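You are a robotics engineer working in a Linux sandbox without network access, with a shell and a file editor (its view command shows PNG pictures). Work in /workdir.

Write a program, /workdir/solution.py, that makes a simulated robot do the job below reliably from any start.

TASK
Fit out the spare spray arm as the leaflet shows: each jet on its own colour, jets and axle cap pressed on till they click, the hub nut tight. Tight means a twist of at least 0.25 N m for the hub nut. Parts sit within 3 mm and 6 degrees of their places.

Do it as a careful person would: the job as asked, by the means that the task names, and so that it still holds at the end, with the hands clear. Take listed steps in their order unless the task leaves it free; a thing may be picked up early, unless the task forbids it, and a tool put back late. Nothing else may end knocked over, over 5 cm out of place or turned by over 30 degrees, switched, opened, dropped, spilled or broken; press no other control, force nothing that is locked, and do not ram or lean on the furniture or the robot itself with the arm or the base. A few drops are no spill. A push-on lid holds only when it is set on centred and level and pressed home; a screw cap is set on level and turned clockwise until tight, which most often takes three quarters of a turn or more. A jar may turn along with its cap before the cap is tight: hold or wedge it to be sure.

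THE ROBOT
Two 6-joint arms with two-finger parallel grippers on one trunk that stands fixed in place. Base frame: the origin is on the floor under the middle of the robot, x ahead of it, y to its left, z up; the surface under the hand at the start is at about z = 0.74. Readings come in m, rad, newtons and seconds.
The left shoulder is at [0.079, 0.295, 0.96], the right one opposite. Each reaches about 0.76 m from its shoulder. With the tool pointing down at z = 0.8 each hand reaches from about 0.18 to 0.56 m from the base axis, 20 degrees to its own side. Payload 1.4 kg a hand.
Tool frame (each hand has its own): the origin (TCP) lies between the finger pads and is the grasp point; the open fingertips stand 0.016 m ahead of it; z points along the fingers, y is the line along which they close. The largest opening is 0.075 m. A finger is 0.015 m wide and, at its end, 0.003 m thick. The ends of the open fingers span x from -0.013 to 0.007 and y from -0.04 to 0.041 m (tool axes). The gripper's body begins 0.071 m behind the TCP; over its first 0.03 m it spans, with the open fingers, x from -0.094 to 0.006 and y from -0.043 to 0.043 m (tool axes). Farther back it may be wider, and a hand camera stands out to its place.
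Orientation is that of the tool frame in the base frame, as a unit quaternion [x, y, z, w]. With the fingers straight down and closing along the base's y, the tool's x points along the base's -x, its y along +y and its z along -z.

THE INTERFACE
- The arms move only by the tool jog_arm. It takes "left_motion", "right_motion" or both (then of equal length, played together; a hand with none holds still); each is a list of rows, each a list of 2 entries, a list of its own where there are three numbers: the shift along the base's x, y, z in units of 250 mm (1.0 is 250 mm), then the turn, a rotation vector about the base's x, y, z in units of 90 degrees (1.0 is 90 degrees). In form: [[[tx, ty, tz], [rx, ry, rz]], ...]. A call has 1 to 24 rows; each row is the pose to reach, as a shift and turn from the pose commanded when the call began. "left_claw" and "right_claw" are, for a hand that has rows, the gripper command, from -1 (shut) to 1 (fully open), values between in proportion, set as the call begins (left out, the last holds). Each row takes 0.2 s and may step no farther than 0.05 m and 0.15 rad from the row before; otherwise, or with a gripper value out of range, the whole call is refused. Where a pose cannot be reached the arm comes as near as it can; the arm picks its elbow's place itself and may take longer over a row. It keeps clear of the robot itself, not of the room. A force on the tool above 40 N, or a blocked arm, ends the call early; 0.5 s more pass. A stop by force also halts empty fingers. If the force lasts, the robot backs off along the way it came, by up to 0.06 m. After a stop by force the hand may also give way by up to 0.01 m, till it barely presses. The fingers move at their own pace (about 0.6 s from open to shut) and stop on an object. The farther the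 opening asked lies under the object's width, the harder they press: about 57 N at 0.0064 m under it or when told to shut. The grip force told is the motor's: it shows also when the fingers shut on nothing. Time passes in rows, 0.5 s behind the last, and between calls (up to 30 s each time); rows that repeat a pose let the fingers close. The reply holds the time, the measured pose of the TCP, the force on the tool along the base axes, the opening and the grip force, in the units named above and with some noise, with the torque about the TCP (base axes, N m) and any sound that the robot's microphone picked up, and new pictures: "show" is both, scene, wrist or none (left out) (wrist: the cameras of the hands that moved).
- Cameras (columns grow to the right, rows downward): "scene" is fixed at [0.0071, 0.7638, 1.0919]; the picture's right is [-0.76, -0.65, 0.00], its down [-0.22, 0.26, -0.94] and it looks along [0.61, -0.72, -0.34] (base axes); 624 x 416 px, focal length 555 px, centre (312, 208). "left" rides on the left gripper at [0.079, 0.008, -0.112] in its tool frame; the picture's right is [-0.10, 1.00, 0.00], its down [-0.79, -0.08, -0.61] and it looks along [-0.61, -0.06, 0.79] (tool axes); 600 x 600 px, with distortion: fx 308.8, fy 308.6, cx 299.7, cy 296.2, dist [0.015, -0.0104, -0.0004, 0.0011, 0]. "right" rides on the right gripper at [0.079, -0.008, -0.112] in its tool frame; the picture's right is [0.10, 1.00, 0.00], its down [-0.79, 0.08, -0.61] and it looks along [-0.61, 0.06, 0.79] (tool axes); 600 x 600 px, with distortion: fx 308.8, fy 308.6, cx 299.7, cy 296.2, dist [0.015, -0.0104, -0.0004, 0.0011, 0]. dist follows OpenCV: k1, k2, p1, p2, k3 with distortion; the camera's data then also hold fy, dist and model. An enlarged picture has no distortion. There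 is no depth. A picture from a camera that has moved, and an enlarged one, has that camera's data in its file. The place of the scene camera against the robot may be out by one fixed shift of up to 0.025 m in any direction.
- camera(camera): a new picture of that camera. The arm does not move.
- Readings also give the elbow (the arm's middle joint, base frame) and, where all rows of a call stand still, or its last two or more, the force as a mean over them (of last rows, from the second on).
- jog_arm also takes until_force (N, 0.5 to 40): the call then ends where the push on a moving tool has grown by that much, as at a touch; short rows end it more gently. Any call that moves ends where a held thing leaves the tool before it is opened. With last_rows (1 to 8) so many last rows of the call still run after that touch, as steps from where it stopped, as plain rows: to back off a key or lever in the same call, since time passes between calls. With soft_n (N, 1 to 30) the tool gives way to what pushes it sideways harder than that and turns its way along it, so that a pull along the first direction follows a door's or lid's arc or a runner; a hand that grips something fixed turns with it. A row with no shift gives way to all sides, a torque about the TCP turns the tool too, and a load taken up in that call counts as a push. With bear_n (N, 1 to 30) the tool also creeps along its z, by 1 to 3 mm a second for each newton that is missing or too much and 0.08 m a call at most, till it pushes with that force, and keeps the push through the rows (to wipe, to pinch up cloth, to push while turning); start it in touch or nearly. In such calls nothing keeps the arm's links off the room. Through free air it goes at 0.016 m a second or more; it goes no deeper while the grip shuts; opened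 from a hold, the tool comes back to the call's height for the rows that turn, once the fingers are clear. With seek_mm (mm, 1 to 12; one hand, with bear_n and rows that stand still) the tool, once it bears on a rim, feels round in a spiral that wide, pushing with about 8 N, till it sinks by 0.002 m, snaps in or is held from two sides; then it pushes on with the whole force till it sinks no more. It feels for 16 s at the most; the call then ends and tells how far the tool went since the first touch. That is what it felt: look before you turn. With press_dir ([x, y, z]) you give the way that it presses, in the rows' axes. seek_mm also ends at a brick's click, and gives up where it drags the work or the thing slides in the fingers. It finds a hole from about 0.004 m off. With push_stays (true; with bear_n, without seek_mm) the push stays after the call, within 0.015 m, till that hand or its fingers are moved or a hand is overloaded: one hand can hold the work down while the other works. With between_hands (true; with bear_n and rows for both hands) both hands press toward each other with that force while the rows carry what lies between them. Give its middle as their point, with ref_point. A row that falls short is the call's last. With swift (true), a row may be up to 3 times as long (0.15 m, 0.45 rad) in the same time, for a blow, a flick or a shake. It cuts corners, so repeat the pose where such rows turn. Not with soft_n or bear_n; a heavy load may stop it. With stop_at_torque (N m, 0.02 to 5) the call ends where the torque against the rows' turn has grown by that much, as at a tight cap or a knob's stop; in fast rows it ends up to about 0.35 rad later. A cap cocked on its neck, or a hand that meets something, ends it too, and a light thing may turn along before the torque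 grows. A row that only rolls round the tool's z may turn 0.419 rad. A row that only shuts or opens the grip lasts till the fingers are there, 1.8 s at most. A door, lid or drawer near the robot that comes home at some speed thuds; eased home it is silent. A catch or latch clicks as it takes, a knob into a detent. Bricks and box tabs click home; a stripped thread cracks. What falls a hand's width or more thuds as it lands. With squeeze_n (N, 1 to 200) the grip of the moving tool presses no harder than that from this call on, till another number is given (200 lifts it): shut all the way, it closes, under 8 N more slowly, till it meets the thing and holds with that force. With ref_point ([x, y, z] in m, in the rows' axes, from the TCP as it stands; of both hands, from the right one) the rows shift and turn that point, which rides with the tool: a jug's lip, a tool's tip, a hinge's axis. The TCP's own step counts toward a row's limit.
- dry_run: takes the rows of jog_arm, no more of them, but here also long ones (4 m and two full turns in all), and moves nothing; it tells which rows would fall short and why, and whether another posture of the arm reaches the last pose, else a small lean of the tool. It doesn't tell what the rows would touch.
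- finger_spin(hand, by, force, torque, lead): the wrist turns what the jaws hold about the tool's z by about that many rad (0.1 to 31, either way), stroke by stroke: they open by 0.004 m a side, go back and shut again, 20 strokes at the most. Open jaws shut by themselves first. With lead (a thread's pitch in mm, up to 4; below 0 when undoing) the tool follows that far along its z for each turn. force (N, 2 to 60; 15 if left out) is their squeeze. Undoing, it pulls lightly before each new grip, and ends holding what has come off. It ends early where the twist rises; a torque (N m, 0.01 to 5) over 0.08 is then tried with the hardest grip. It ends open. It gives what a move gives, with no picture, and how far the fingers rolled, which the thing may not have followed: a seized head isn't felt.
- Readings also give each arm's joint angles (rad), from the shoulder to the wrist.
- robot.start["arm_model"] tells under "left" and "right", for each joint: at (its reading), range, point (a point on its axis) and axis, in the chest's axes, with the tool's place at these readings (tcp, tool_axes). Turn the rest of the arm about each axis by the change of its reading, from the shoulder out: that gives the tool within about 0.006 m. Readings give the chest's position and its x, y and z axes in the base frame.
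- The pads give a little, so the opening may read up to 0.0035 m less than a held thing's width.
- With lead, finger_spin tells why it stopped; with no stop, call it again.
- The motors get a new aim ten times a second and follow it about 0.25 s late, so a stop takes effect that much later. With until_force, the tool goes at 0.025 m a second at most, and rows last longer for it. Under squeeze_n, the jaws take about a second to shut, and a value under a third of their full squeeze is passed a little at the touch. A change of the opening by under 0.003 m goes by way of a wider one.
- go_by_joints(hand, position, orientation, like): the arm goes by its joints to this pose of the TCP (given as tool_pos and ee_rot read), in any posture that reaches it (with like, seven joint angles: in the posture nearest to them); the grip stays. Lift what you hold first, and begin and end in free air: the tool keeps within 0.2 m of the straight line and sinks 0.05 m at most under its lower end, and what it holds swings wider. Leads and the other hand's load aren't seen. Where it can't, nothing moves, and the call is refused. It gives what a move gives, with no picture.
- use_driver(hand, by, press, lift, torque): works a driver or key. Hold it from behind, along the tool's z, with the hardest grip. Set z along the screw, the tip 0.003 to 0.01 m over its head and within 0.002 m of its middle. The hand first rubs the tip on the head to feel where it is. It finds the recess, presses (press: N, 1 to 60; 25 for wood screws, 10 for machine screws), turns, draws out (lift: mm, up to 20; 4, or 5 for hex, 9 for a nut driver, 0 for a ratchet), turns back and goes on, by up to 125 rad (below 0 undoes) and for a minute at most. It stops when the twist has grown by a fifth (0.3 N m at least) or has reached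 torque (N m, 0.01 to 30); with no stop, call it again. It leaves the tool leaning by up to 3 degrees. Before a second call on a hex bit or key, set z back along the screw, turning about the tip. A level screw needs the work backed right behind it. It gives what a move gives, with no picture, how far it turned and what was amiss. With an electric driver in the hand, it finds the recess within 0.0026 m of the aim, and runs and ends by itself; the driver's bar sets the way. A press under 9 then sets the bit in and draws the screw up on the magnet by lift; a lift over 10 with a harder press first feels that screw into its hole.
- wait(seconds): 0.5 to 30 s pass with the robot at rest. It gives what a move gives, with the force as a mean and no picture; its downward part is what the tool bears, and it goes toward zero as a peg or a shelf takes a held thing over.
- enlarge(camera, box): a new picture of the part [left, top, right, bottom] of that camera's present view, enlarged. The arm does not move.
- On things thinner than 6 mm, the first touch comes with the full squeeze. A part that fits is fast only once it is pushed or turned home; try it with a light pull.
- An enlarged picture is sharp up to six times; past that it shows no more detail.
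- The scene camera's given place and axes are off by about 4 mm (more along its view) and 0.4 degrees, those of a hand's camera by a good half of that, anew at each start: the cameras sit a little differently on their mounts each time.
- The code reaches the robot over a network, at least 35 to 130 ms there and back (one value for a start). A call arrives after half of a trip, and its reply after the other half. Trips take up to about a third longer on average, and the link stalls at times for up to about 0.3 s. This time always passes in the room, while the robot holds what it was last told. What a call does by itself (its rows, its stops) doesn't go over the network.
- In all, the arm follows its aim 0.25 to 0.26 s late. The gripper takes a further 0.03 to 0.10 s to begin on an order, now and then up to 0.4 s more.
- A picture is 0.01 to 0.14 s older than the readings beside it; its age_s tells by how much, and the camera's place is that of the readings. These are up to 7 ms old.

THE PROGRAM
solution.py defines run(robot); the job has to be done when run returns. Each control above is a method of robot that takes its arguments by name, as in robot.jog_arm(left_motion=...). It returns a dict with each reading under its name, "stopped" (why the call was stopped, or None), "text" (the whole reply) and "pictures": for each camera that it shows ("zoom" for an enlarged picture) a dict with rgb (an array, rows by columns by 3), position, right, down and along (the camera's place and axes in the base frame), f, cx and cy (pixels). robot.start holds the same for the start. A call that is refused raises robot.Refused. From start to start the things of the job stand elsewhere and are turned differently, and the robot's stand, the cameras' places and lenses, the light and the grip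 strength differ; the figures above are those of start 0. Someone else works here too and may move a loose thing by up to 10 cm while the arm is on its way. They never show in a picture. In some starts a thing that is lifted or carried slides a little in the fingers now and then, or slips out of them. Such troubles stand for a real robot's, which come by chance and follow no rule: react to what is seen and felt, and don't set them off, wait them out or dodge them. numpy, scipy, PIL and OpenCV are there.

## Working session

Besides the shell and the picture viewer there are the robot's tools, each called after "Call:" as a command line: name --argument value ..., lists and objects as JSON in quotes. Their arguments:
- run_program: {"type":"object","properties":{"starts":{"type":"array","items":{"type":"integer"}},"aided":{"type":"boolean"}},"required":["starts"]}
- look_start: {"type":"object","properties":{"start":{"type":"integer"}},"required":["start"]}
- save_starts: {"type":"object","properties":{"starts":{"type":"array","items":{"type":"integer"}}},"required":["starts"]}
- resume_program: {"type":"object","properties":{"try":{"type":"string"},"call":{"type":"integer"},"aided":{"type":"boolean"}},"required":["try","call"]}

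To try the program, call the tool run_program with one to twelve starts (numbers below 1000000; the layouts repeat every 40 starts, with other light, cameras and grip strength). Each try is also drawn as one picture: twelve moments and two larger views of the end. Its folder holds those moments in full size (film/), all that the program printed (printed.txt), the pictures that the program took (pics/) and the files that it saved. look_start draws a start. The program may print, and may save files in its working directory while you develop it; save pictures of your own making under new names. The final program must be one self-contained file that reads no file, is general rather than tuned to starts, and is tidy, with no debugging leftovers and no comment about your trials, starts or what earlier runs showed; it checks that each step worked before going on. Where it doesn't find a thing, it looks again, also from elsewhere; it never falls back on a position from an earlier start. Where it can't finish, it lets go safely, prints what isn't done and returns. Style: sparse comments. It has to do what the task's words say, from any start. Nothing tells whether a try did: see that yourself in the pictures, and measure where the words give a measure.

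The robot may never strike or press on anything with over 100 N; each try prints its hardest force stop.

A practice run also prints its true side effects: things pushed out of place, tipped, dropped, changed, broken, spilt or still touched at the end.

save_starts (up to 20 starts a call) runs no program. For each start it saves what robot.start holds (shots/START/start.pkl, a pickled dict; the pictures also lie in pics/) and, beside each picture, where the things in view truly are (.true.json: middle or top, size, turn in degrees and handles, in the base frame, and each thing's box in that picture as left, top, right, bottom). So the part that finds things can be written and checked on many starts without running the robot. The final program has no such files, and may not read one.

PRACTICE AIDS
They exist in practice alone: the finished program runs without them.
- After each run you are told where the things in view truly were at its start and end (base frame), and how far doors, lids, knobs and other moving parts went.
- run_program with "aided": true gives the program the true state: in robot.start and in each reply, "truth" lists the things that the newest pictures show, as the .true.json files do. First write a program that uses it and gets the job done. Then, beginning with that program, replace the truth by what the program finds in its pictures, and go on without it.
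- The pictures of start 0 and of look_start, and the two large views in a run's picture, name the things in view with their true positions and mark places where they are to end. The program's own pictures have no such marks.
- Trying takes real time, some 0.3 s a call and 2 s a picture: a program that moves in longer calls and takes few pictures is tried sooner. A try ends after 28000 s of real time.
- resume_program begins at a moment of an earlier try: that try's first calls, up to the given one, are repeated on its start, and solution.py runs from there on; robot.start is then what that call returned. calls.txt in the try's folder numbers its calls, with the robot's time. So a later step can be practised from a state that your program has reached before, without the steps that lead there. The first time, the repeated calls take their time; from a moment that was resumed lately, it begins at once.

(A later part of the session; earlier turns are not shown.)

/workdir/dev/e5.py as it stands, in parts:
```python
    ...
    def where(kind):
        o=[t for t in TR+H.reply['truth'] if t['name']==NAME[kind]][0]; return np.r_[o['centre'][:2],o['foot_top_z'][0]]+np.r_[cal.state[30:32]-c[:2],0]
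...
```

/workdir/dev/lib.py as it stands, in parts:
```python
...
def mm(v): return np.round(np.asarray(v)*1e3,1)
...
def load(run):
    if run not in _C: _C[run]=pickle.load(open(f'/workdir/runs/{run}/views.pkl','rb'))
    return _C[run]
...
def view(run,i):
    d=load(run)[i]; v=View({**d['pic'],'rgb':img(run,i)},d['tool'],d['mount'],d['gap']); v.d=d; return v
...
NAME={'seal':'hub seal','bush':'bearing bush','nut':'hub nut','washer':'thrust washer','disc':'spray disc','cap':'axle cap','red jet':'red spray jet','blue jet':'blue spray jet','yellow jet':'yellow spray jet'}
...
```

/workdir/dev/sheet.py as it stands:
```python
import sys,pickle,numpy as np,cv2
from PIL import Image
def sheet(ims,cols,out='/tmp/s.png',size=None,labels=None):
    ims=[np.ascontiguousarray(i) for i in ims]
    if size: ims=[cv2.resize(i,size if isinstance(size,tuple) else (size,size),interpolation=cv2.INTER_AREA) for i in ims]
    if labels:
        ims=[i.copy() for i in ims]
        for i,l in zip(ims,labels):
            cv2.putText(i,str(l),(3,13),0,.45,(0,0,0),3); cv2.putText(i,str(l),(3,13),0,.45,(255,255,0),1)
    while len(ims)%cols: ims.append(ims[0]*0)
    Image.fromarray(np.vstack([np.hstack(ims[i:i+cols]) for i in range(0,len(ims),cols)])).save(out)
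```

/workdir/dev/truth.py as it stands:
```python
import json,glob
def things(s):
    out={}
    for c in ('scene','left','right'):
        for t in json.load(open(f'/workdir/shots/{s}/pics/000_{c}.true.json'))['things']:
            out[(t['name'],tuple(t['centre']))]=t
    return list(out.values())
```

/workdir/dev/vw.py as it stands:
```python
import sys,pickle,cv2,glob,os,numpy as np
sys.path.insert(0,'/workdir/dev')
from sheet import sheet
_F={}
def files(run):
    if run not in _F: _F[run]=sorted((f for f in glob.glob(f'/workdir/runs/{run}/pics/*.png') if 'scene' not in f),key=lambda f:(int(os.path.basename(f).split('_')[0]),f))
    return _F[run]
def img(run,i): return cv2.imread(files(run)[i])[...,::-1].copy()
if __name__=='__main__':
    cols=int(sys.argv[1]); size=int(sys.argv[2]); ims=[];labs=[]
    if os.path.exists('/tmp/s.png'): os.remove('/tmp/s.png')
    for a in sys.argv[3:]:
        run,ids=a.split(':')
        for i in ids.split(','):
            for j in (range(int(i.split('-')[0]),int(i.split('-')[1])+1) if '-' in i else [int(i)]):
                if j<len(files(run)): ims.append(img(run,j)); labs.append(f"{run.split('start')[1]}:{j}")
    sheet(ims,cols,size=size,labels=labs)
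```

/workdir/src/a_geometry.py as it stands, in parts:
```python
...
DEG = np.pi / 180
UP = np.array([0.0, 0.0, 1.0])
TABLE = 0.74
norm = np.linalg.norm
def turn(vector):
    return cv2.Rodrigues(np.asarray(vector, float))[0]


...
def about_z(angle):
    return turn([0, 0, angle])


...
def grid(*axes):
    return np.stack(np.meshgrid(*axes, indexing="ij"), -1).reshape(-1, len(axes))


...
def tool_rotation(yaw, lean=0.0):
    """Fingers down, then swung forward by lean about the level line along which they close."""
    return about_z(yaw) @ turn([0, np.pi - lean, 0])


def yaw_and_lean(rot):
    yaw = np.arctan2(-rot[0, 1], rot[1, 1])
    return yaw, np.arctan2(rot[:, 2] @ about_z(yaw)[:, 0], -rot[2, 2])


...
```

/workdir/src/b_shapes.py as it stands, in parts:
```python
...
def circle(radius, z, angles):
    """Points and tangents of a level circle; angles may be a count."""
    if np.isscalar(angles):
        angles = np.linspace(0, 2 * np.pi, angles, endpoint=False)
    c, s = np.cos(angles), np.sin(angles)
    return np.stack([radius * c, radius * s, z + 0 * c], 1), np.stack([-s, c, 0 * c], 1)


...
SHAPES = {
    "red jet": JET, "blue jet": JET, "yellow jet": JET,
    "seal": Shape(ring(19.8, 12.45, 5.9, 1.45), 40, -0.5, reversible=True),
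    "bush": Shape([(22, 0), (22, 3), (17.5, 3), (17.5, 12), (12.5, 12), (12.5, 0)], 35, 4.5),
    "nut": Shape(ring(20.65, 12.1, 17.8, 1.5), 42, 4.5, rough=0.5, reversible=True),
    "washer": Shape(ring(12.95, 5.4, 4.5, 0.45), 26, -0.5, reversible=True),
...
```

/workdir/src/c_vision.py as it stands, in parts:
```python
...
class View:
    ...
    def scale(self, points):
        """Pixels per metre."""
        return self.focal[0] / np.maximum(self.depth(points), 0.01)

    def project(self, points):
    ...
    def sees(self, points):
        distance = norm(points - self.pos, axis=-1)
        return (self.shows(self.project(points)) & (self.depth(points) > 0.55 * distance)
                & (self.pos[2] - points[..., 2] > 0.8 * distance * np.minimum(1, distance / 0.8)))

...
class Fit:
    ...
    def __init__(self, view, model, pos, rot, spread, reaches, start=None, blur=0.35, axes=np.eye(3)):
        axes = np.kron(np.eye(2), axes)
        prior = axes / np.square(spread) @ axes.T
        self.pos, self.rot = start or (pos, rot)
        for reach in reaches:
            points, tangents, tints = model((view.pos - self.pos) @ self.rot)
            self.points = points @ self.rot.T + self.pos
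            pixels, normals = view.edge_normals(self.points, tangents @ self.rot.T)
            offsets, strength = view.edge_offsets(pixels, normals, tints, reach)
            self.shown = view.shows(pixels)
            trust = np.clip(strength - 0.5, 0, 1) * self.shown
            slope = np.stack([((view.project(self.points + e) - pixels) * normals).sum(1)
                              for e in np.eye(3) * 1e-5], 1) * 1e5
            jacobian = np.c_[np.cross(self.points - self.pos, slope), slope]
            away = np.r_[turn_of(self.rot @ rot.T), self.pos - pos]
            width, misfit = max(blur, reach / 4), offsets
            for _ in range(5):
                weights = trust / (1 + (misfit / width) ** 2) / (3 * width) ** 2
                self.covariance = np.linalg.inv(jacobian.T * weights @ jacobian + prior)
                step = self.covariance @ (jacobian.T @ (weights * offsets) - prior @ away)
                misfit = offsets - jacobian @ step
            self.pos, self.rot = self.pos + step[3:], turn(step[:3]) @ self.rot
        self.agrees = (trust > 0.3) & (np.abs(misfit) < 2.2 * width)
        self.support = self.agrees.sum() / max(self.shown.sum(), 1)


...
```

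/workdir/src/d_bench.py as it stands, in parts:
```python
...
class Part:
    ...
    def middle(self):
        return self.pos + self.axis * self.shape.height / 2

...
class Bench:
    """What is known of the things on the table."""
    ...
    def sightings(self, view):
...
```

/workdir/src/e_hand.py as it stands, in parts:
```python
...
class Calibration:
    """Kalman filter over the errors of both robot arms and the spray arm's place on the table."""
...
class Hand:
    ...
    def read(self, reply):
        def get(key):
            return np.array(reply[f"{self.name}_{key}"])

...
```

View /tmp/s.png

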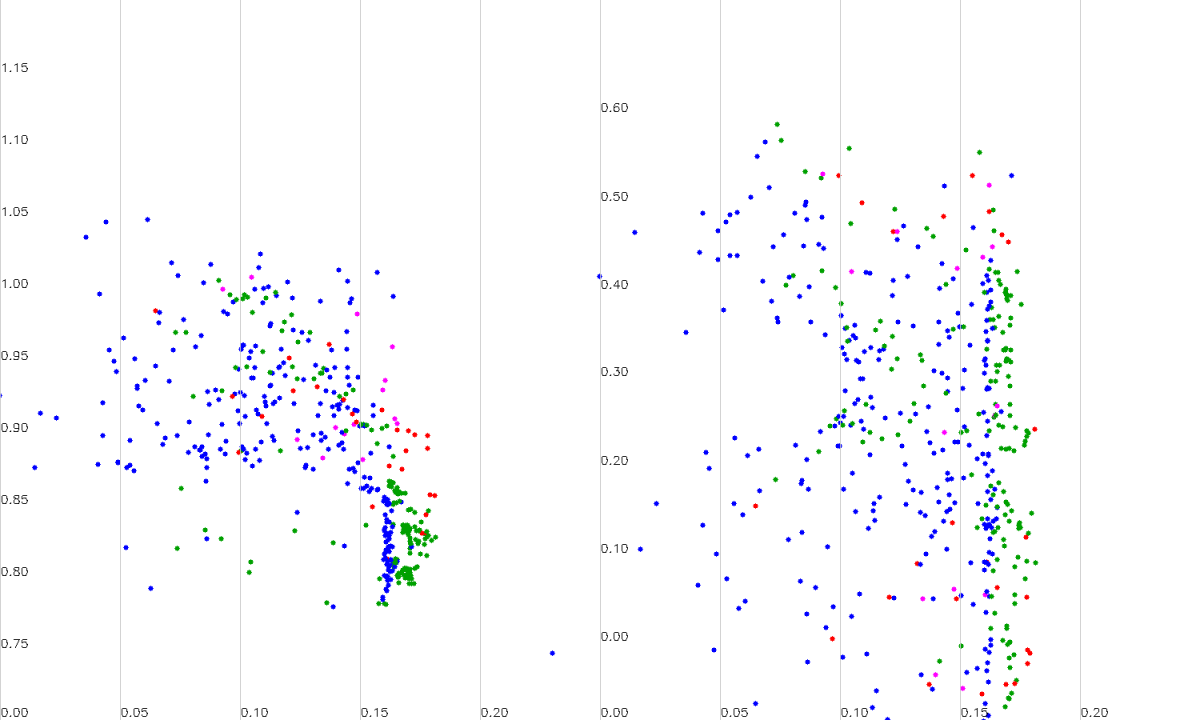

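```bash
cd /workdir/dev; cat > body2.py <<'EOF'
from body import *
A=np.vstack([hit,free]); ish=np.arange(len(A))<len(hit); R=np.array([tool_rotation(a[4],a[5]) for a in A])
def groups(p):
    gap,bx0,bx1,by,bz0,bz1,cx,cz=p
    f=np.array([(x,s*(gap+np.interp(z,[-45,-12,16],[20,7,2.5])),z) for z in(15.9,0,-16,-30,-45) for s in(1,-1) for x in np.linspace(-7.7+.8*(z-15.9),6.4,2)])
    return f,grid(np.linspace(bx0,bx1,5),[-by,by],[bz0,bz1]),grid([-44],[0],[-120,-145,-170,-200]),np.array([[cx,7.8,cz]])
def dist(W,q):
    X,Y,z0,z1,Rs,zs=q
    d=np.stack([W[...,0]-X,abs(W[...,1])-Y,np.maximum(z0-W[...,2],W[...,2]-z1)],-1); box=norm(d.clip(0),axis=-1)+d.max(-1).clip(None,0)
    e=np.stack([np.hypot(W[...,0]-60,abs(W[...,1])-300)-Rs,np.maximum(z1-W[...,2],W[...,2]-zs)],-1)
    return np.minimum(box,norm(e.clip(0),axis=-1)+e.max(-1).clip(None,0))
def model(x):
    return np.array([dist(np.einsum('nij,nkj->nki',R,g*np.c_[0*A[:,0]+1,A[:,0],0*A[:,0]+1][:,None])+A[:,None,1:4]*1e3,x[8:14]).min(1)-m for g,m in zip(groups(x[:8]),x[14:])])
x0=np.array([30,-94,8,45,-68,-100,87,-121,135,400,805,840,45,1020,25,25,57,45.])
def f(x): d=model(x).min(0); return np.r_[np.where(ish,d,np.minimum(d+3,0)),(x-x0)*.03]
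s=least_squares(f,x0,loss='soft_l1',f_scale=1); s=least_squares(f,s.x,loss='cauchy',f_scale=1.5); print(s.x); r=s.fun[:len(A)]; g=model(s.x).argmin(0)
for k in range(4): e=r[ish&(g==k)]; print(k,len(e),len(e) and np.percentile(e,[0,5,25,50,75,95,100]))
for i in np.argsort(-abs(r))[:14]: print(g[i],ish[i],'%.0f'%r[i],A[i,0],mm(A[i,1:4]),A[i,4:6]/DEG)
EOF
python3 body2.py | grep -v "fall short"
```

```text
[  37.67  -89.84    2.52   59.73  -54.86  -65.39   86.42 -124.4   152.01  427.7   797.01  853.76   47.41 1016.84   13.27   16.04   40.23   27.48]
0 176 [-2.85 -1.33 -0.47 -0.01  0.55  2.23 17.54]
1 162 [-10.6   -4.12  -0.54   0.05   0.6    8.16  10.76]
2 2 [-0.64 -0.57 -0.32 -0.01  0.3   0.55  0.61]
3 125 [-15.84  -7.02  -1.79   0.11   2.36   7.01   9.8 ]
0 True 18 1.0 [142.  -15.5 900. ] [-1.08 47.8 ]
3 True -16 1.0 [180.  426.2 950. ] [41.36 24.09]
0 True 15 1.0 [147.  411.7 760. ] [ 29.59 -29.68]
3 True -13 -1.0 [ 190.  -318.8  755. ] [-6.1 -7. ]
0 True 12 -1.0 [ 144.  -432.5  760. ] [-36.64 -16.22]
1 True 11 1.0 [194.  306.1 900. ] [-82.2   17.87]
1 True -11 1.0 [166.  311.6 950. ] [-39.54  19.53]
3 True -10 -1.0 [ 238.  -312.2  820. ] [-7.48 13.65]
1 True 10 -1.0 [ 193.  -296.5  900. ] [-86.6    6.27]
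1 True 10 1.0 [185.  274.1 900. ] [-62.6   14.42]
3 True 10 -1.0 [ 225.  -174.4  900. ] [18.9 28. ]
1 True 10 -1.0 [ 189.  -261.7  900. ] [97.47 34.92]
3 True -10 1.0 [214. 209. 820.] [-34.65  15.41]
1 True 9 -1.0 [ 187. -258.  900.] [100.15  21.53]
```

```bash
cd /workdir/dev; python3 - <<'EOF' | grep -v "fall short"
src=open('body2.py').read()
i=src.index('def groups'); j=src.index('def dist')
src=src[:i]+'''CR=turn((-.4965,-.5472,1.6014))
def groups(p):
    sx,bx0,bx1,by,bz0,bz1,sz,my=p; gap=37.5
    f=np.array([(x,s*(gap+np.interp(z,[-45,-12,16],[20,7,2.5])),z) for z in(15.9,0,-16,-30,-45) for s in(1,-1) for x in np.linspace(-7.7+.8*(z-15.9),6.4,2)])
    cam=(grid(*[[-12.5,0,12.5]]*3)-[0,0,12])@CR.T+[79.5,7.8,-111.45]
    return f,grid(np.linspace(bx0,bx1,5),np.linspace(-by,by,7),[bz0,bz1]),np.vstack([circle(my,z,12)[0]+[-44,0,0] for z in(-100,-125,-150,-175,-200)]),cam,np.linspace([sx,0,sz],[86.8,8,-121],10)
'''+src[j:]
src=src.replace('x[14:])','[x[14]]*5)').replace('[30,-94,8,45,-68,-100,87,-121,135,400,805,840,45,1020,25,25,57,45.]','[-10,-90,3,60,-55,-68,-100,30,152,428,797,854,47,1017,14.]').replace('range(4)','range(5)').replace('[:14]:','[:8]:')
exec(src)
EOF
```

```text
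[ -20.27  -91.5     5.46   63.72  -51.89  -63.55  -92.56   32.66  181.71  452.1   766.89  880.33   83.04 1009.8   -18.  ]
0 163 [-5.08 -1.58  0.25  0.86  1.57  3.09 22.24]
1 170 [-4.96 -1.63 -0.58  0.07  0.69  3.21  6.31]
2 1 [0. 0. 0. 0. 0. 0. 0.]
3 128 [-16.76  -7.54  -3.1   -2.11  -1.03   1.01  15.76]
4 3 [-0.39 -0.35 -0.17  0.05  0.19  0.3   0.33]
0 True 22 1.0 [142.  -15.5 900. ] [-1.08 47.8 ]
0 True 21 1.0 [169.  270.4 900. ] [-39.15  -7.52]
0 True 21 -1.0 [ 158.  -379.4  900. ] [-31.7   -9.58]
0 True 20 -1.0 [ 168.  -295.8  900. ] [-20.08 -16.15]
0 True 20 1.0 [143.  363.3 900. ] [ 58.42 -18.02]
0 True 19 1.0 [153.  341.7 900. ] [ 44.23 -19.81]
3 True -17 -1.0 [ 238.  -312.2  820. ] [-7.48 13.65]
3 True -16 1.0 [186.  294.6 790. ] [-21.42  -7.08]
```

```bash
cd /workdir
cd dev; cat > rec.py <<'EOF'
# recall of sightings in wide views after the survey
from lib import *
import collections, multiprocessing
K={v:k for k,v in NAME.items()}
def bench_at(run,i,known):
    d=load(run)[i]; cal=Calibration(); p,r=d['arm']; cal.state[30:]=p[0],p[1],np.arctan2(r[1,0],r[0,0]); B=Bench(cal)
    a=known['spare spray arm']; R=r@about_z(-(a['yaw']+90)*DEG); to=lambda c:p+R@(np.array(c)-np.r_[a['centre'][:2],TABLE])
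    B.trays=[(to(t['centre'])*[1,1,0]+TABLE*UP,R@about_z((t['yaw']+90)*DEG)) for n,t in known.items() if 'tray' in n]
    for s,l in zip(B.seats,d['seats']): s.filled=bool(l); s.level=l or s.level
    return B,to
def one(run):
    V=load(run); known={}; out=[]; n=0
    for i,d in enumerate(V):
        for t in d['truth']: known[t['name']]=t
        if i<18 or d['load'] or 'dist' not in d['pic'] or i>330: continue
        B,to=bench_at(run,i,known); P=[(K[t['name']],to(t['centre']),t['tilt']) for t in d['truth'] if t['name'] in K and t['centre'][2]<.759]
        if not P: continue
        v=view(run,i); plain=[p for p in P if v.sees(p[1]+circle(SHAPES[p[0]].radius+.008,0,12)[0]).all() and v.scale(p[1])>900]
        if not plain: continue
        n+=1
        if n>16: break
        S=B.sightings(v)
        for k,c,tilt in plain: out.append((run,i,k,max([s.weight for s in S if s.kind==k and norm((s.pos-c)[:2])<.025]+[0]),tilt,v.project(c),v.scale(c),1))
        for s in S:
            if not any(k==s.kind and norm((s.pos-c)[:2])<.025 for k,c,_ in P): out.append((run,i,s.kind,s.weight,0,v.project(s.middle()),v.scale(s.pos),0))
    return out
if __name__=='__main__':
    runs=[r.split('/')[-1] for a in sys.argv[1].split(',') for r in sorted(glob.glob(f'/workdir/runs/{a}_*')) if '014_start33' not in r]
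    cv2.setNumThreads(1)
    O=sum(multiprocessing.Pool(2).map(one,runs,1),[])
    for k in SHAPES:
        w=np.array([o[3] for o in O if o[2]==k and o[7]]); print(k,len(w),'miss',(w==0).sum(),'<.45',(w<.45).sum(),'med %.2f'%np.median(w),'false',np.sort([o[3] for o in O if o[2]==k and not o[7]])[::-1][:9])
    bad=sorted([o for o in O if o[7] and o[3]<.45],key=lambda o:o[3]); c=collections.Counter(); b2=[]
    for o in bad:
        c[o[0],o[2]]+=1
        if c[o[0],o[2]]<3: b2.append(o)
    bad=b2[:30]+sorted([o for o in O if not o[7]],key=lambda o:-o[3])[:10]; ims=[]
    for o in bad:
        h=int(o[6]*.04); im=cv2.getRectSubPix(img(o[0],o[1]),(2*h,2*h),tuple(map(float,o[5]))); ims.append(im)
    sheet(ims,10,size=170,labels=['%s:%d %s%s %.2f'%(o[0].split('start')[1],o[1],'' if o[7] else 'F ',o[2][:4],o[3]) for o in bad])
EOF
export OMP_NUM_THREADS=1 OPENBLAS_NUM_THREADS=1; time python3 rec.py 014
```

```text
red jet 47 miss 4 <.45 7 med 0.91 false []
blue jet 52 miss 6 <.45 7 med 0.91 false [0.33 0.25]
yellow jet 32 miss 2 <.45 2 med 0.90 false [0.46]
seal 19 miss 1 <.45 2 med 1.00 false [0.67 0.57 0.49 0.47 0.47 0.45 0.41 0.33 0.3 ]
bush 23 miss 1 <.45 2 med 0.90 false [0.4  0.29 0.23 0.23 0.21 0.2 ]
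nut 18 miss 1 <.45 1 med 0.91 false [0.77 0.69 0.69 0.67 0.66 0.65 0.63 0.63 0.62]
washer 13 miss 0 <.45 0 med 0.91 false []
disc 6 miss 0 <.45 0 med 0.91 false [0.33 0.31]
cap 10 miss 1 <.45 2 med 0.78 false [0.51 0.5  0.49 0.48 0.48 0.47 0.44 0.44 0.44]
real	0m22.265s
user	0m40.494s
sys	0m0.447s
```

View /tmp/s.png

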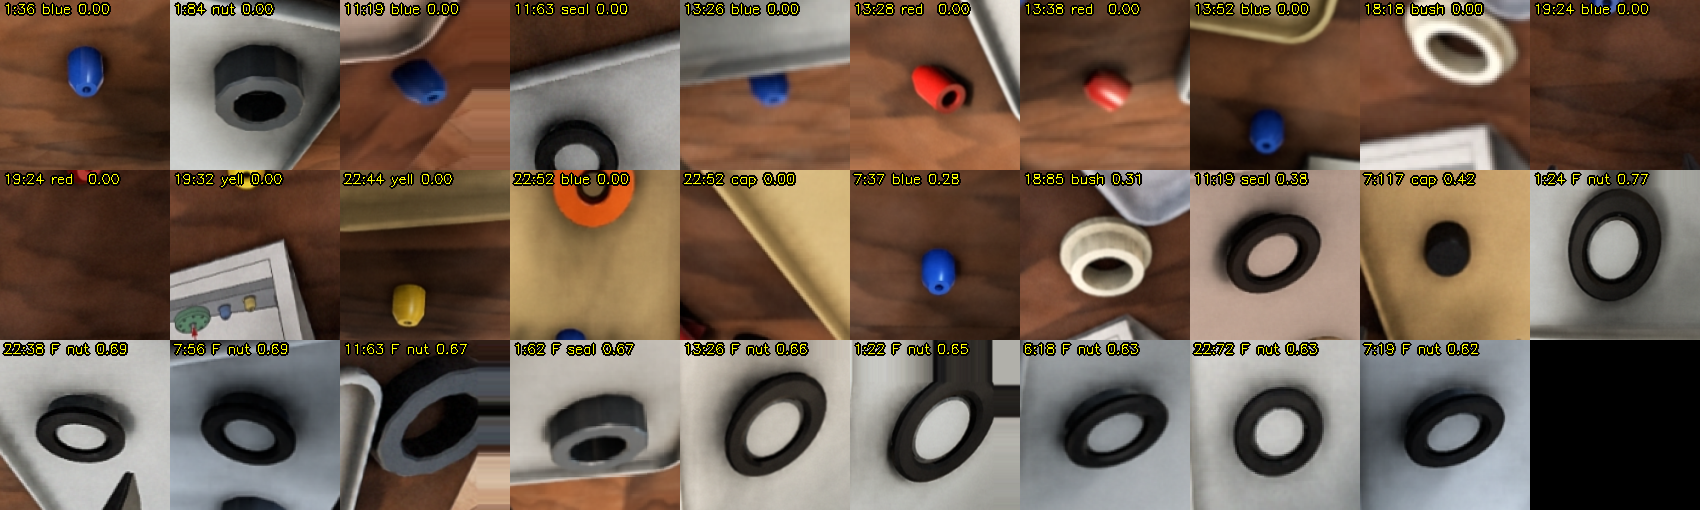

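```bash
cd /workdir; for s in 19 11 22 18; do echo $s; grep -E "sight_arm" runs/014_start$s/log.txt | head -34 | sed -E 's/ *sight_arm //; s/ = \[\(/:/; s/\) R\(.*,(.*)\)\]/,\1/; s/\.[0-9],/,/g; s/ = None/-/' | tr '\n' ' '; echo; done; cd dev; python3 - <<'EOF'
from lib import *
for run,i in ('014_start19',24),('014_start11',63),('014_start22',52):
    d=load(run)[i]; print(mm(d['tool'][0]),np.array(yaw_and_lean(d['tool'][1]))/DEG,d['pic'].get('age_s'),d['clock'])
EOF
grep -B2 -A1 "blue jet(575" ../runs/014_start19/log.txt | cut -c1-170; awk '/>fill seat.seal/{f=1} f' ../runs/014_start11/log.txt | sed -n 3p | cut -c1-170
```

```text
19
v1:423,-54,739,1.0  v2:421,-56,739,-0.3  v3-  v4-  v5-  v6-  v7:421,-56,740,-0.3  v8:420,-57,740,-0.3  v9:418,-54,740,-0.1  v0:421,-58,739,-0.8  v10:425,-59,740,-0.2  v11-  v12-  v13-  v14-  v15:424,-59,740,-0.2  v16:423,-58,740,0.1  v17:420,-60,740,-0.2  v21:422,-59,739,-0.1  v22:422,-60,741,-0.0  v29:422,-59,739,0.2  v30:422,-58,740,0.0  v35:422,-58,739,0.1  v36:422,-59,740,-0.0  v44:422,-58,739,0.2  v45:422,-58,740,0.2  v50:422,-59,740,-0.2  v51:422,-59,740,-0.1  v53:421,-58,739,-0.1  v56:421,-58,739,-0.0  v59-  v62:420,-59,739,-0.2  v65:422,-58,740,0.0  v68-  
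11
v1:402,-134,740,-2.4  v2:395,-133,740,-1.0  v3-  v4-  v5-  v6-  v7:394,-133,740,-0.6  v8:393,-134,740,-0.8  v9:392,-132,740,-0.6  v0-  v10-  v11:395,-135,739,-1.1  v12:395,-135,740,-0.9  v13-  v14-  v15:397,-135,740,-0.8  v16:397,-136,740,-0.9  v17:397,-136,740,-1.0  v18:395,-137,740,-1.2  v22:396,-136,740,-1.1  v23:396,-136,740,-1.1  v28:397,-135,739,-1.0  v29:397,-135,740,-0.9  v34:396,-136,739,-1.0  v35:397,-136,740,-1.0  v40:395,-137,739,-1.2  v41:396,-137,740,-1.1  v46:396,-137,739,-1.1  v47:396,-136,740,-0.8  v52:396,-137,739,-1.1  v53:396,-137,740,-1.0  v60:395,-137,739,-1.1  v61:396,-137,740,-1.2  
22
v1-  v2:510,-160,740,0.6  v3-  v4-  v5-  v6-  v7:506,-166,739,-0.2  v8:503,-168,740,-0.7  v9:502,-164,740,-0.3  v0-  v10:504,-164,740,-0.1  v11:508,-161,740,0.1  v12-  v13-  v14:510,-160,740,0.1  v15:509,-161,740,-0.0  v16:509,-161,740,-0.1  v17:509,-161,739,-0.2  v21:511,-160,740,0.1  v22:510,-161,740,-0.2  v29:508,-162,739,-0.3  v30:512,-161,741,-0.3  v35:511,-163,739,-0.7  v36:511,-163,740,-0.8  v41:511,-164,739,-0.8  v42:512,-165,739,-1.0  v49:511,-164,739,-1.0  v50:511,-164,740,-0.9  v57:512,-165,740,-1.1  v59:510,-164,740,-1.0  v60:510,-164,740,-1.0  v67:509,-165,739,-1.0  v68:510,-165,739,-1.1  v72:511,-163,739,-1.1  
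18
v1-  v2-  v3:519,-166,740,-1.2  v4-  v5-  v6-  v7-  v8:515,-167,740,-1.1  v9:516,-169,740,-0.9  v10:514,-166,740,-0.6  v0-  v11-  v12-  v13-  v14-  v15:514,-165,739,-0.4  v16-  v17-  v18-  v19:514,-164,739,-0.4  v20:516,-165,740,-0.3  v21:518,-164,740,-0.1  v22:515,-166,739,-0.5  v26:517,-165,739,-0.3  v27:516,-166,741,-0.4  v36:516,-165,740,-0.3  v37:517,-164,740,-0.5  v43:517,-164,740,-0.6  v44:517,-165,741,-0.7  v49-  v50:516,-165,740,-0.7  v52:518,-166,742,-0.4  v53:517,-167,739,-0.8  v58:519,-168,740,-1.0  
[614.3 322.9 815.4] [ 2.91 18.42] 0.103 104.2
[343.4 165.8 834.1] [68.4  16.35] 0.025 330.2
[ 609.5 -476.8  827.3] [-7.87 21.25] 0.018 268.1
 plan_pick blue jet(620.7,322.5,741.2) w0.47 seat[blue jet 155] = [L 0.040 0.349 None] 
	 l 104.2 n13 (614.3,322.9,815.5) (2.8,18.5) lag(-3.7,0.5,-5.4) (0.2,1.5,0.5) F(12.3,-0.8,-3.0) M(0.01,0.08,0.04) gap(48.6)   
 plan_pick blue jet(575.3,322.8,738.4) w0.47 seat[blue jet 155] = [L 0.044 0.175 None] 
	 l 106.2 n4 (579.7,322.3,824.9) (2.5,12.0) lag(6.1,-0.4,6.1) (-0.0,-2.0,-0.0) F(-12.4,-0.9,-0.7) M(0.01,-0.08,0.05) gap(48.6)   
	 r 330.2 n21 (343.4,165.8,834.1) (68.4,16.4) lag(2.3,3.2,5.9) (1.2,-0.8,-0.4) F(-5.6,-10.0,-0.6) M(0.03,-0.06,-0.07) gap(72.1)   
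```

```bash
cd /workdir && wc -l src/*.py dev/*.py && cat src/a_geometry.py src/b_shapes.py
```

```text
   141 src/a_geometry.py
   118 src/b_shapes.py
   404 src/c_vision.py
   250 src/d_bench.py
   310 src/e_hand.py
   566 src/f_job.py
    15 dev/av.py
    89 dev/ba.py
    59 dev/base0.py
    30 dev/bias.py
    29 dev/body.py
    18 dev/body2.py
    32 dev/col.py
    89 dev/dbg.py
    23 dev/dbg0.py
    23 dev/e1.py
    36 dev/e2.py
    18 dev/e3.py
    70 dev/e4.py
    82 dev/e5.py
    17 dev/e6.py
    13 dev/e7.py
    13 dev/e8.py
    10 dev/ed.py
    53 dev/fing.py
     8 dev/fv.py
    19 dev/kerr.py
    23 dev/kin0.py
    33 dev/lib.py
    47 dev/outl.py
    66 dev/prof.py
    40 dev/rec.py
    11 dev/sheet.py
    17 dev/stiff.py
    24 dev/tight.py
     7 dev/truth.py
    27 dev/vis0.py
    17 dev/vw.py
  2847 total
"""Fits out the spare spray arm in the leaflet's order, guided by the hand cameras."""
from contextlib import suppress

import cv2
import numpy as np
from scipy.ndimage import gaussian_filter1d
from scipy.spatial.transform import Rotation

MM = 1e-3
DEG = np.pi / 180
UP = np.array([0.0, 0.0, 1.0])
TABLE = 0.74
norm = np.linalg.norm


def turn(vector):
    return cv2.Rodrigues(np.asarray(vector, float))[0]


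def turn_of(matrix):
    return Rotation.from_matrix(matrix).as_rotvec()


def about_z(angle):
    return turn([0, 0, angle])


def unit(v):
    return v / np.maximum(norm(v, axis=-1, keepdims=True), 1e-12)


def wrap(angle):
    return (angle + np.pi) % (2 * np.pi) - np.pi


def angle_between(a, b):
    return np.arctan2(norm(np.cross(a, b)), a @ b)


def swing(a, b):
    """The shortest rotation that takes direction a to direction b."""
    return turn(unit(np.cross(a, b) + [1e-9, 0, 0]) * angle_between(a, b))


def grid(*axes):
    return np.stack(np.meshgrid(*axes, indexing="ij"), -1).reshape(-1, len(axes))


# ---------------------------------------------------------------- kinematics

UPPER_ARM, FOREARM, WRIST, ELBOW_BEND = 0.264, 0.2522, 0.074, 0.2402
TOOL = np.array([0.044, 0.0, 0.1663])
JOINT_RANGE = np.array([[-2.583, 3.019], [-1.536, 2.059], [0.035, 3.054],
                        [-1.536, 1.536], [0.035, 3.107], [-2.059, 2.059]])


def shoulder(side):
    return np.array([0.06, 0.3 * side, 0.96])


def tool_rotation(yaw, lean=0.0):
    """Fingers down, then swung forward by lean about the level line along which they close."""
    return about_z(yaw) @ turn([0, np.pi - lean, 0])


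def yaw_and_lean(rot):
    yaw = np.arctan2(-rot[0, 1], rot[1, 1])
    return yaw, np.arctan2(rot[:, 2] @ about_z(yaw)[:, 0], -rot[2, 2])


def bearing(pos, side):
    d = pos - shoulder(side)
    return np.arctan2(d[1], d[0])


def forward(q, side):
    pitches = np.array([q[1], q[1] + q[2] - ELBOW_BEND, q[1] + q[2] + q[3]])
    links = np.array([UPPER_ARM, FOREARM, WRIST])
    base = about_z(-side * q[0])
    rot = (base @ turn([0, pitches[2], 0]) @ turn([side * (np.pi / 2 - q[4]), 0, 0])
           @ about_z(-side * q[5]))
    wrist = base @ [0.02 + links @ np.sin(pitches), 0, links @ np.cos(pitches)]
    return shoulder(side) + wrist + rot @ TOOL, rot


def solve(pos, rot, side):
    """Joint angles for a tool pose, and by how much the arm stays short of its full stretch."""
    w = pos - rot @ TOOL - shoulder(side)
    heading = np.arctan2(w[1], w[0])
    m = about_z(-heading) @ rot
    pitch = np.arctan2(m[0, 2], m[2, 2]) % (2 * np.pi)
    out = np.hypot(w[0], w[1]) - 0.02 - WRIST * np.sin(pitch)
    up = w[2] - WRIST * np.cos(pitch)
    c = np.clip((out**2 + up**2 - UPPER_ARM**2 - FOREARM**2) / (2 * UPPER_ARM * FOREARM), -1, 1)
    elbow = np.arccos(c)
    lift = np.arctan2(out, up) - np.arctan2(FOREARM * np.sin(elbow), UPPER_ARM + FOREARM * c)
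    q = np.array([-side * heading, lift, elbow + ELBOW_BEND, pitch - lift - elbow - ELBOW_BEND,
                  np.pi / 2 + side * np.arcsin(m[1, 2]), -side * np.arctan2(m[1, 0], m[1, 1])])
    return q, UPPER_ARM + FOREARM - np.hypot(out, up)


def gravity_load(q):
    """Rough gravity torques on the three pitch joints."""
    upper = UPPER_ARM * np.sin(q[1])
    fore = FOREARM * np.sin(q[1] + q[2] - ELBOW_BEND)
    hand = 0.12 * np.sin(q[1] + q[2] + q[3])
    return 9.8 * np.array([2.65 * upper + 1.6 * fore + hand, 1.6 * fore + hand, hand])


# An arm's errors: six joint offsets, its mount's turn and shift, and the sag of three joints.
ERROR_MEAN = np.array([0] * 12 + [0.8, 2.5, 5]) * 1e-3
ERROR_SPREAD = np.array([15, 12, 15, 40, 40, 50, 8, 12, 3, 12, 8, 5, 0.6, 3, 5]) * 1e-3
BACKLASH = np.array([1.2, 1.2, 1.5, 2.5, 2.5, 2.5]) * 1e-3


def joint_errors(q, errors):
    return errors[:6] + np.r_[0, errors[12:] * gravity_load(q), 0, 0]


def true_pose(pos, rot, side, errors):
    q = solve(pos, rot, side)[0]
    p, r = forward(q + joint_errors(q, errors), side)
    p += pos - forward(q, side)[0]
    mount = turn(errors[6:9])
    return shoulder(side) + errors[9:12] + mount @ (p - shoulder(side)), mount @ r


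def motor_pose(pos, rot, side, errors):
    p, r = pos, rot
    for _ in range(4):
        got, got_rot = true_pose(p, r, side, errors)
        p, r = p + pos - got, rot @ got_rot.T @ r
    return p, r


def within_reach(pos, rot, side, spare, spare_angle=0.04):
    """Whether a motor pose keeps off the arm's full stretch and off the joint stops."""
    q, slack = solve(pos, rot, side)
    return bool(slack > spare and np.minimum(q - JOINT_RANGE[:, 0], JOINT_RANGE[:, 1] - q).min() > spare_angle)


# ---------------------------------------------------------------- shapes

def circle(radius, z, angles):
    """Points and tangents of a level circle; angles may be a count."""
    if np.isscalar(angles):
        angles = np.linspace(0, 2 * np.pi, angles, endpoint=False)
    c, s = np.cos(angles), np.sin(angles)
    return np.stack([radius * c, radius * s, z + 0 * c], 1), np.stack([-s, c, 0 * c], 1)


def behind_post(points, eye, radius, top):
    """Which points an upright post at the origin hides from eye."""
    rays = eye - points
    nearest = -(points * rays)[:, :2].sum(1) / (rays[:, :2] ** 2).sum(1).clip(1e-9)
    steps = np.minimum(nearest, (top - points[:, 2]) / rays[:, 2].clip(1e-6))
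    return (steps > 0) & (norm((points + rays * steps[:, None])[:, :2], axis=1) < radius)


class Shape:
    """A round part. Its outline of (radius, height) in mm runs up the outside and down the bore.

    It is gripped across width, with the fingertips bite above its foot.
    """

    def __init__(self, outline, width, bite, rough=0.0, reversible=False):
        self.outline = np.array(outline) * MM
        self.faces = np.roll(self.outline, -1, 0) - self.outline
        self.radius, self.height = self.outline.max(0)
        self.bore = self.outline[:, 0].min()
        self.lip = np.flatnonzero(self.outline[:, 1] == self.height)[-1]
        self.width, self.bite, self.rough, self.reversible = width * MM, bite * MM, rough * MM, reversible
        corners = np.round(self.outline * 1e4).astype(np.int32)
        self.section = cv2.erode(cv2.fillPoly(np.zeros((200, 300), np.uint8), [corners], 1, offset=(0, 10)),
                                 np.ones((5, 5)))

    def covers(self, points, eye):
        """Which points the part hides from eye, all in its own frame."""
        rays = unit(eye - points)
        nearest = ((self.height / 2 * UP - points) * rays).sum(1, keepdims=True)
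        steps = nearest + np.linspace(-1, 1, 70) * np.hypot(self.radius, self.height / 2)
        along = points[:, None] + rays[:, None] * steps.clip(0.5 * MM)[..., None]
        rows, columns = along[..., 2] * 1e4 + 10.5, np.hypot(along[..., 0], along[..., 1]) * 1e4 + 0.5
        return self.section[rows.clip(0, 199).astype(int), columns.clip(0, 299).astype(int)].any(1)

    def facing(self, i, eye, angles):
        toward = eye[0] * np.cos(angles) + eye[1] * np.sin(angles)
        return self.faces[i, 1] * (toward - self.outline[i, 0]) > self.faces[i, 0] * (eye[2] - self.outline[i, 1])

    def edges(self, eye, bore=True):
        """Points and tangents of the silhouettes and creases that show from eye; without bore, a post fills it."""
        far, heading = np.hypot(eye[0], eye[1]), np.arctan2(eye[1], eye[0])
        edges = []
        for i in range(len(self.outline) if bore else self.lip):
            (r, z), (dr, dz) = self.outline[i], self.faces[i]
            count = max(12, int(64 * r / self.radius)) if r else 0
            angles = heading + np.linspace(0, 2 * np.pi, count, endpoint=False)
            below, above = self.facing(i - 1, eye, angles), self.facing(i, eye, angles)
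            sharp = unit(self.faces[i]) @ unit(self.faces[i - 1]) < 0.6
            edges.append(circle(r, z, angles[(below ^ above) | (below & sharp)]))
            graze = (r + dr * (eye[2] - z) / dz) / far if dz > 2 * MM else 1
            if abs(graze) < 1:
                steps = max(1, int(10 * dz / self.radius))
                t = (np.arange(steps)[:, None] + 0.5) / steps
                for a in heading + np.arccos(graze), heading - np.arccos(graze):
                    along = about_z(a) @ [dr, 0, dz]
                    edges.append((about_z(a) @ [r, 0, z] + t * along, unit(along) + 0 * t))
        points, tangents = (np.vstack(e) for e in zip(*edges))
        seen = ~self.covers(points, eye)
        if not bore and self.bore > 5 * MM:
            seen &= ~behind_post(points, eye, self.bore, 0.03)
        return points[seen], tangents[seen]

    def skin(self, eye):
        """Points on the outer faces that show from eye."""
        points = []
        for i, (r, z) in enumerate(self.outline + self.faces / 2):
            if i < self.lip or self.faces[i, 0] > 0 == z:
                angles = np.linspace(0, 2 * np.pi, 2 + int(80 * r * norm(self.faces[i]) / self.radius**2))
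                points.append(circle(r, z, angles[self.facing(i, eye, angles)])[0])
        return np.vstack(points)

    def hull(self, pos, axis):
        points = np.vstack([circle(r, z, 16)[0] for r, z in self.outline[:self.lip]])
        return points @ swing(UP, axis).T + pos


def ring(radius, bore, height, bevel):
    low, high = bevel, height - bevel
    return [(radius - bevel, 0), (radius, low), (radius, high), (radius - bevel, height),
            (bore + bevel, height), (bore, high), (bore, low), (bore + bevel, 0)]


JET = Shape([(8, 0), (8, 10.9), (7, 12.6), (5, 16), (2.1, 16), (2.1, 9), (4.3, 9), (4.3, 0)], 16, 3)
SHAPES = {
    "red jet": JET, "blue jet": JET, "yellow jet": JET,
    "seal": Shape(ring(19.8, 12.45, 5.9, 1.45), 40, -0.5, reversible=True),
    "bush": Shape([(22, 0), (22, 3), (17.5, 3), (17.5, 12), (12.5, 12), (12.5, 0)], 35, 4.5),
    "nut": Shape(ring(20.65, 12.1, 17.8, 1.5), 42, 4.5, rough=0.5, reversible=True),
    "washer": Shape(ring(12.95, 5.4, 4.5, 0.45), 26, -0.5, reversible=True),
    "disc": Shape([(27.9, 0), (27.9, 9), (20, 11.3), (10, 13.2), (5.45, 13.4), (5.45, 0)], 56, 2),
    "cap": Shape([(11, 0), (11, 12), (9, 15), (0, 15), (0, 10), (3.9, 10), (3.9, 0)], 22, 3.5),
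}

# The spray arm in its own frame: origin under the hub, y along it toward the end with four stubs.
STUBS = np.array([(0, 195), (3, 155), (-4, 115), (6, 72), (-6, -60), (5, -97), (0, -197.5)]) * MM
STUB_KINDS = [c + " jet" for c in ("red", "blue", "yellow", "blue", "yellow", "blue", "red")]
HUB, AXLE = np.zeros(2), np.array([0, -150]) * MM
DECK, STUB_TOP, HUB_TOP, AXLE_TOP = 16 * MM, 26.2 * MM, 53.2 * MM, 47 * MM
RING_RADIUS, DOT_RADIUS, MOUTH_RADIUS = 10 * MM, 1.8 * MM, 7.8 * MM
POSTS = (HUB, 12 * MM, HUB_TOP), (AXLE, 5 * MM, AXLE_TOP)

FINGER = np.array([(-39.1, 0.9, -24.1), (-7.7, 0, 15.9), (5.2, 0, 15.9), (6.4, 2.3, 15.9),
                   (6.6, 7, -11.8), (7, 20.3, -44.6)]) * MM

TINTS = {"red jet": (1, -0.5, -0.5), "blue jet": (-0.7, -0.3, 1), "yellow jet": (0.5, 0.5, -1),
         "dark": (-0.33, -0.33, -0.33), "tray": (-1.2, 1.8, 0)}
```

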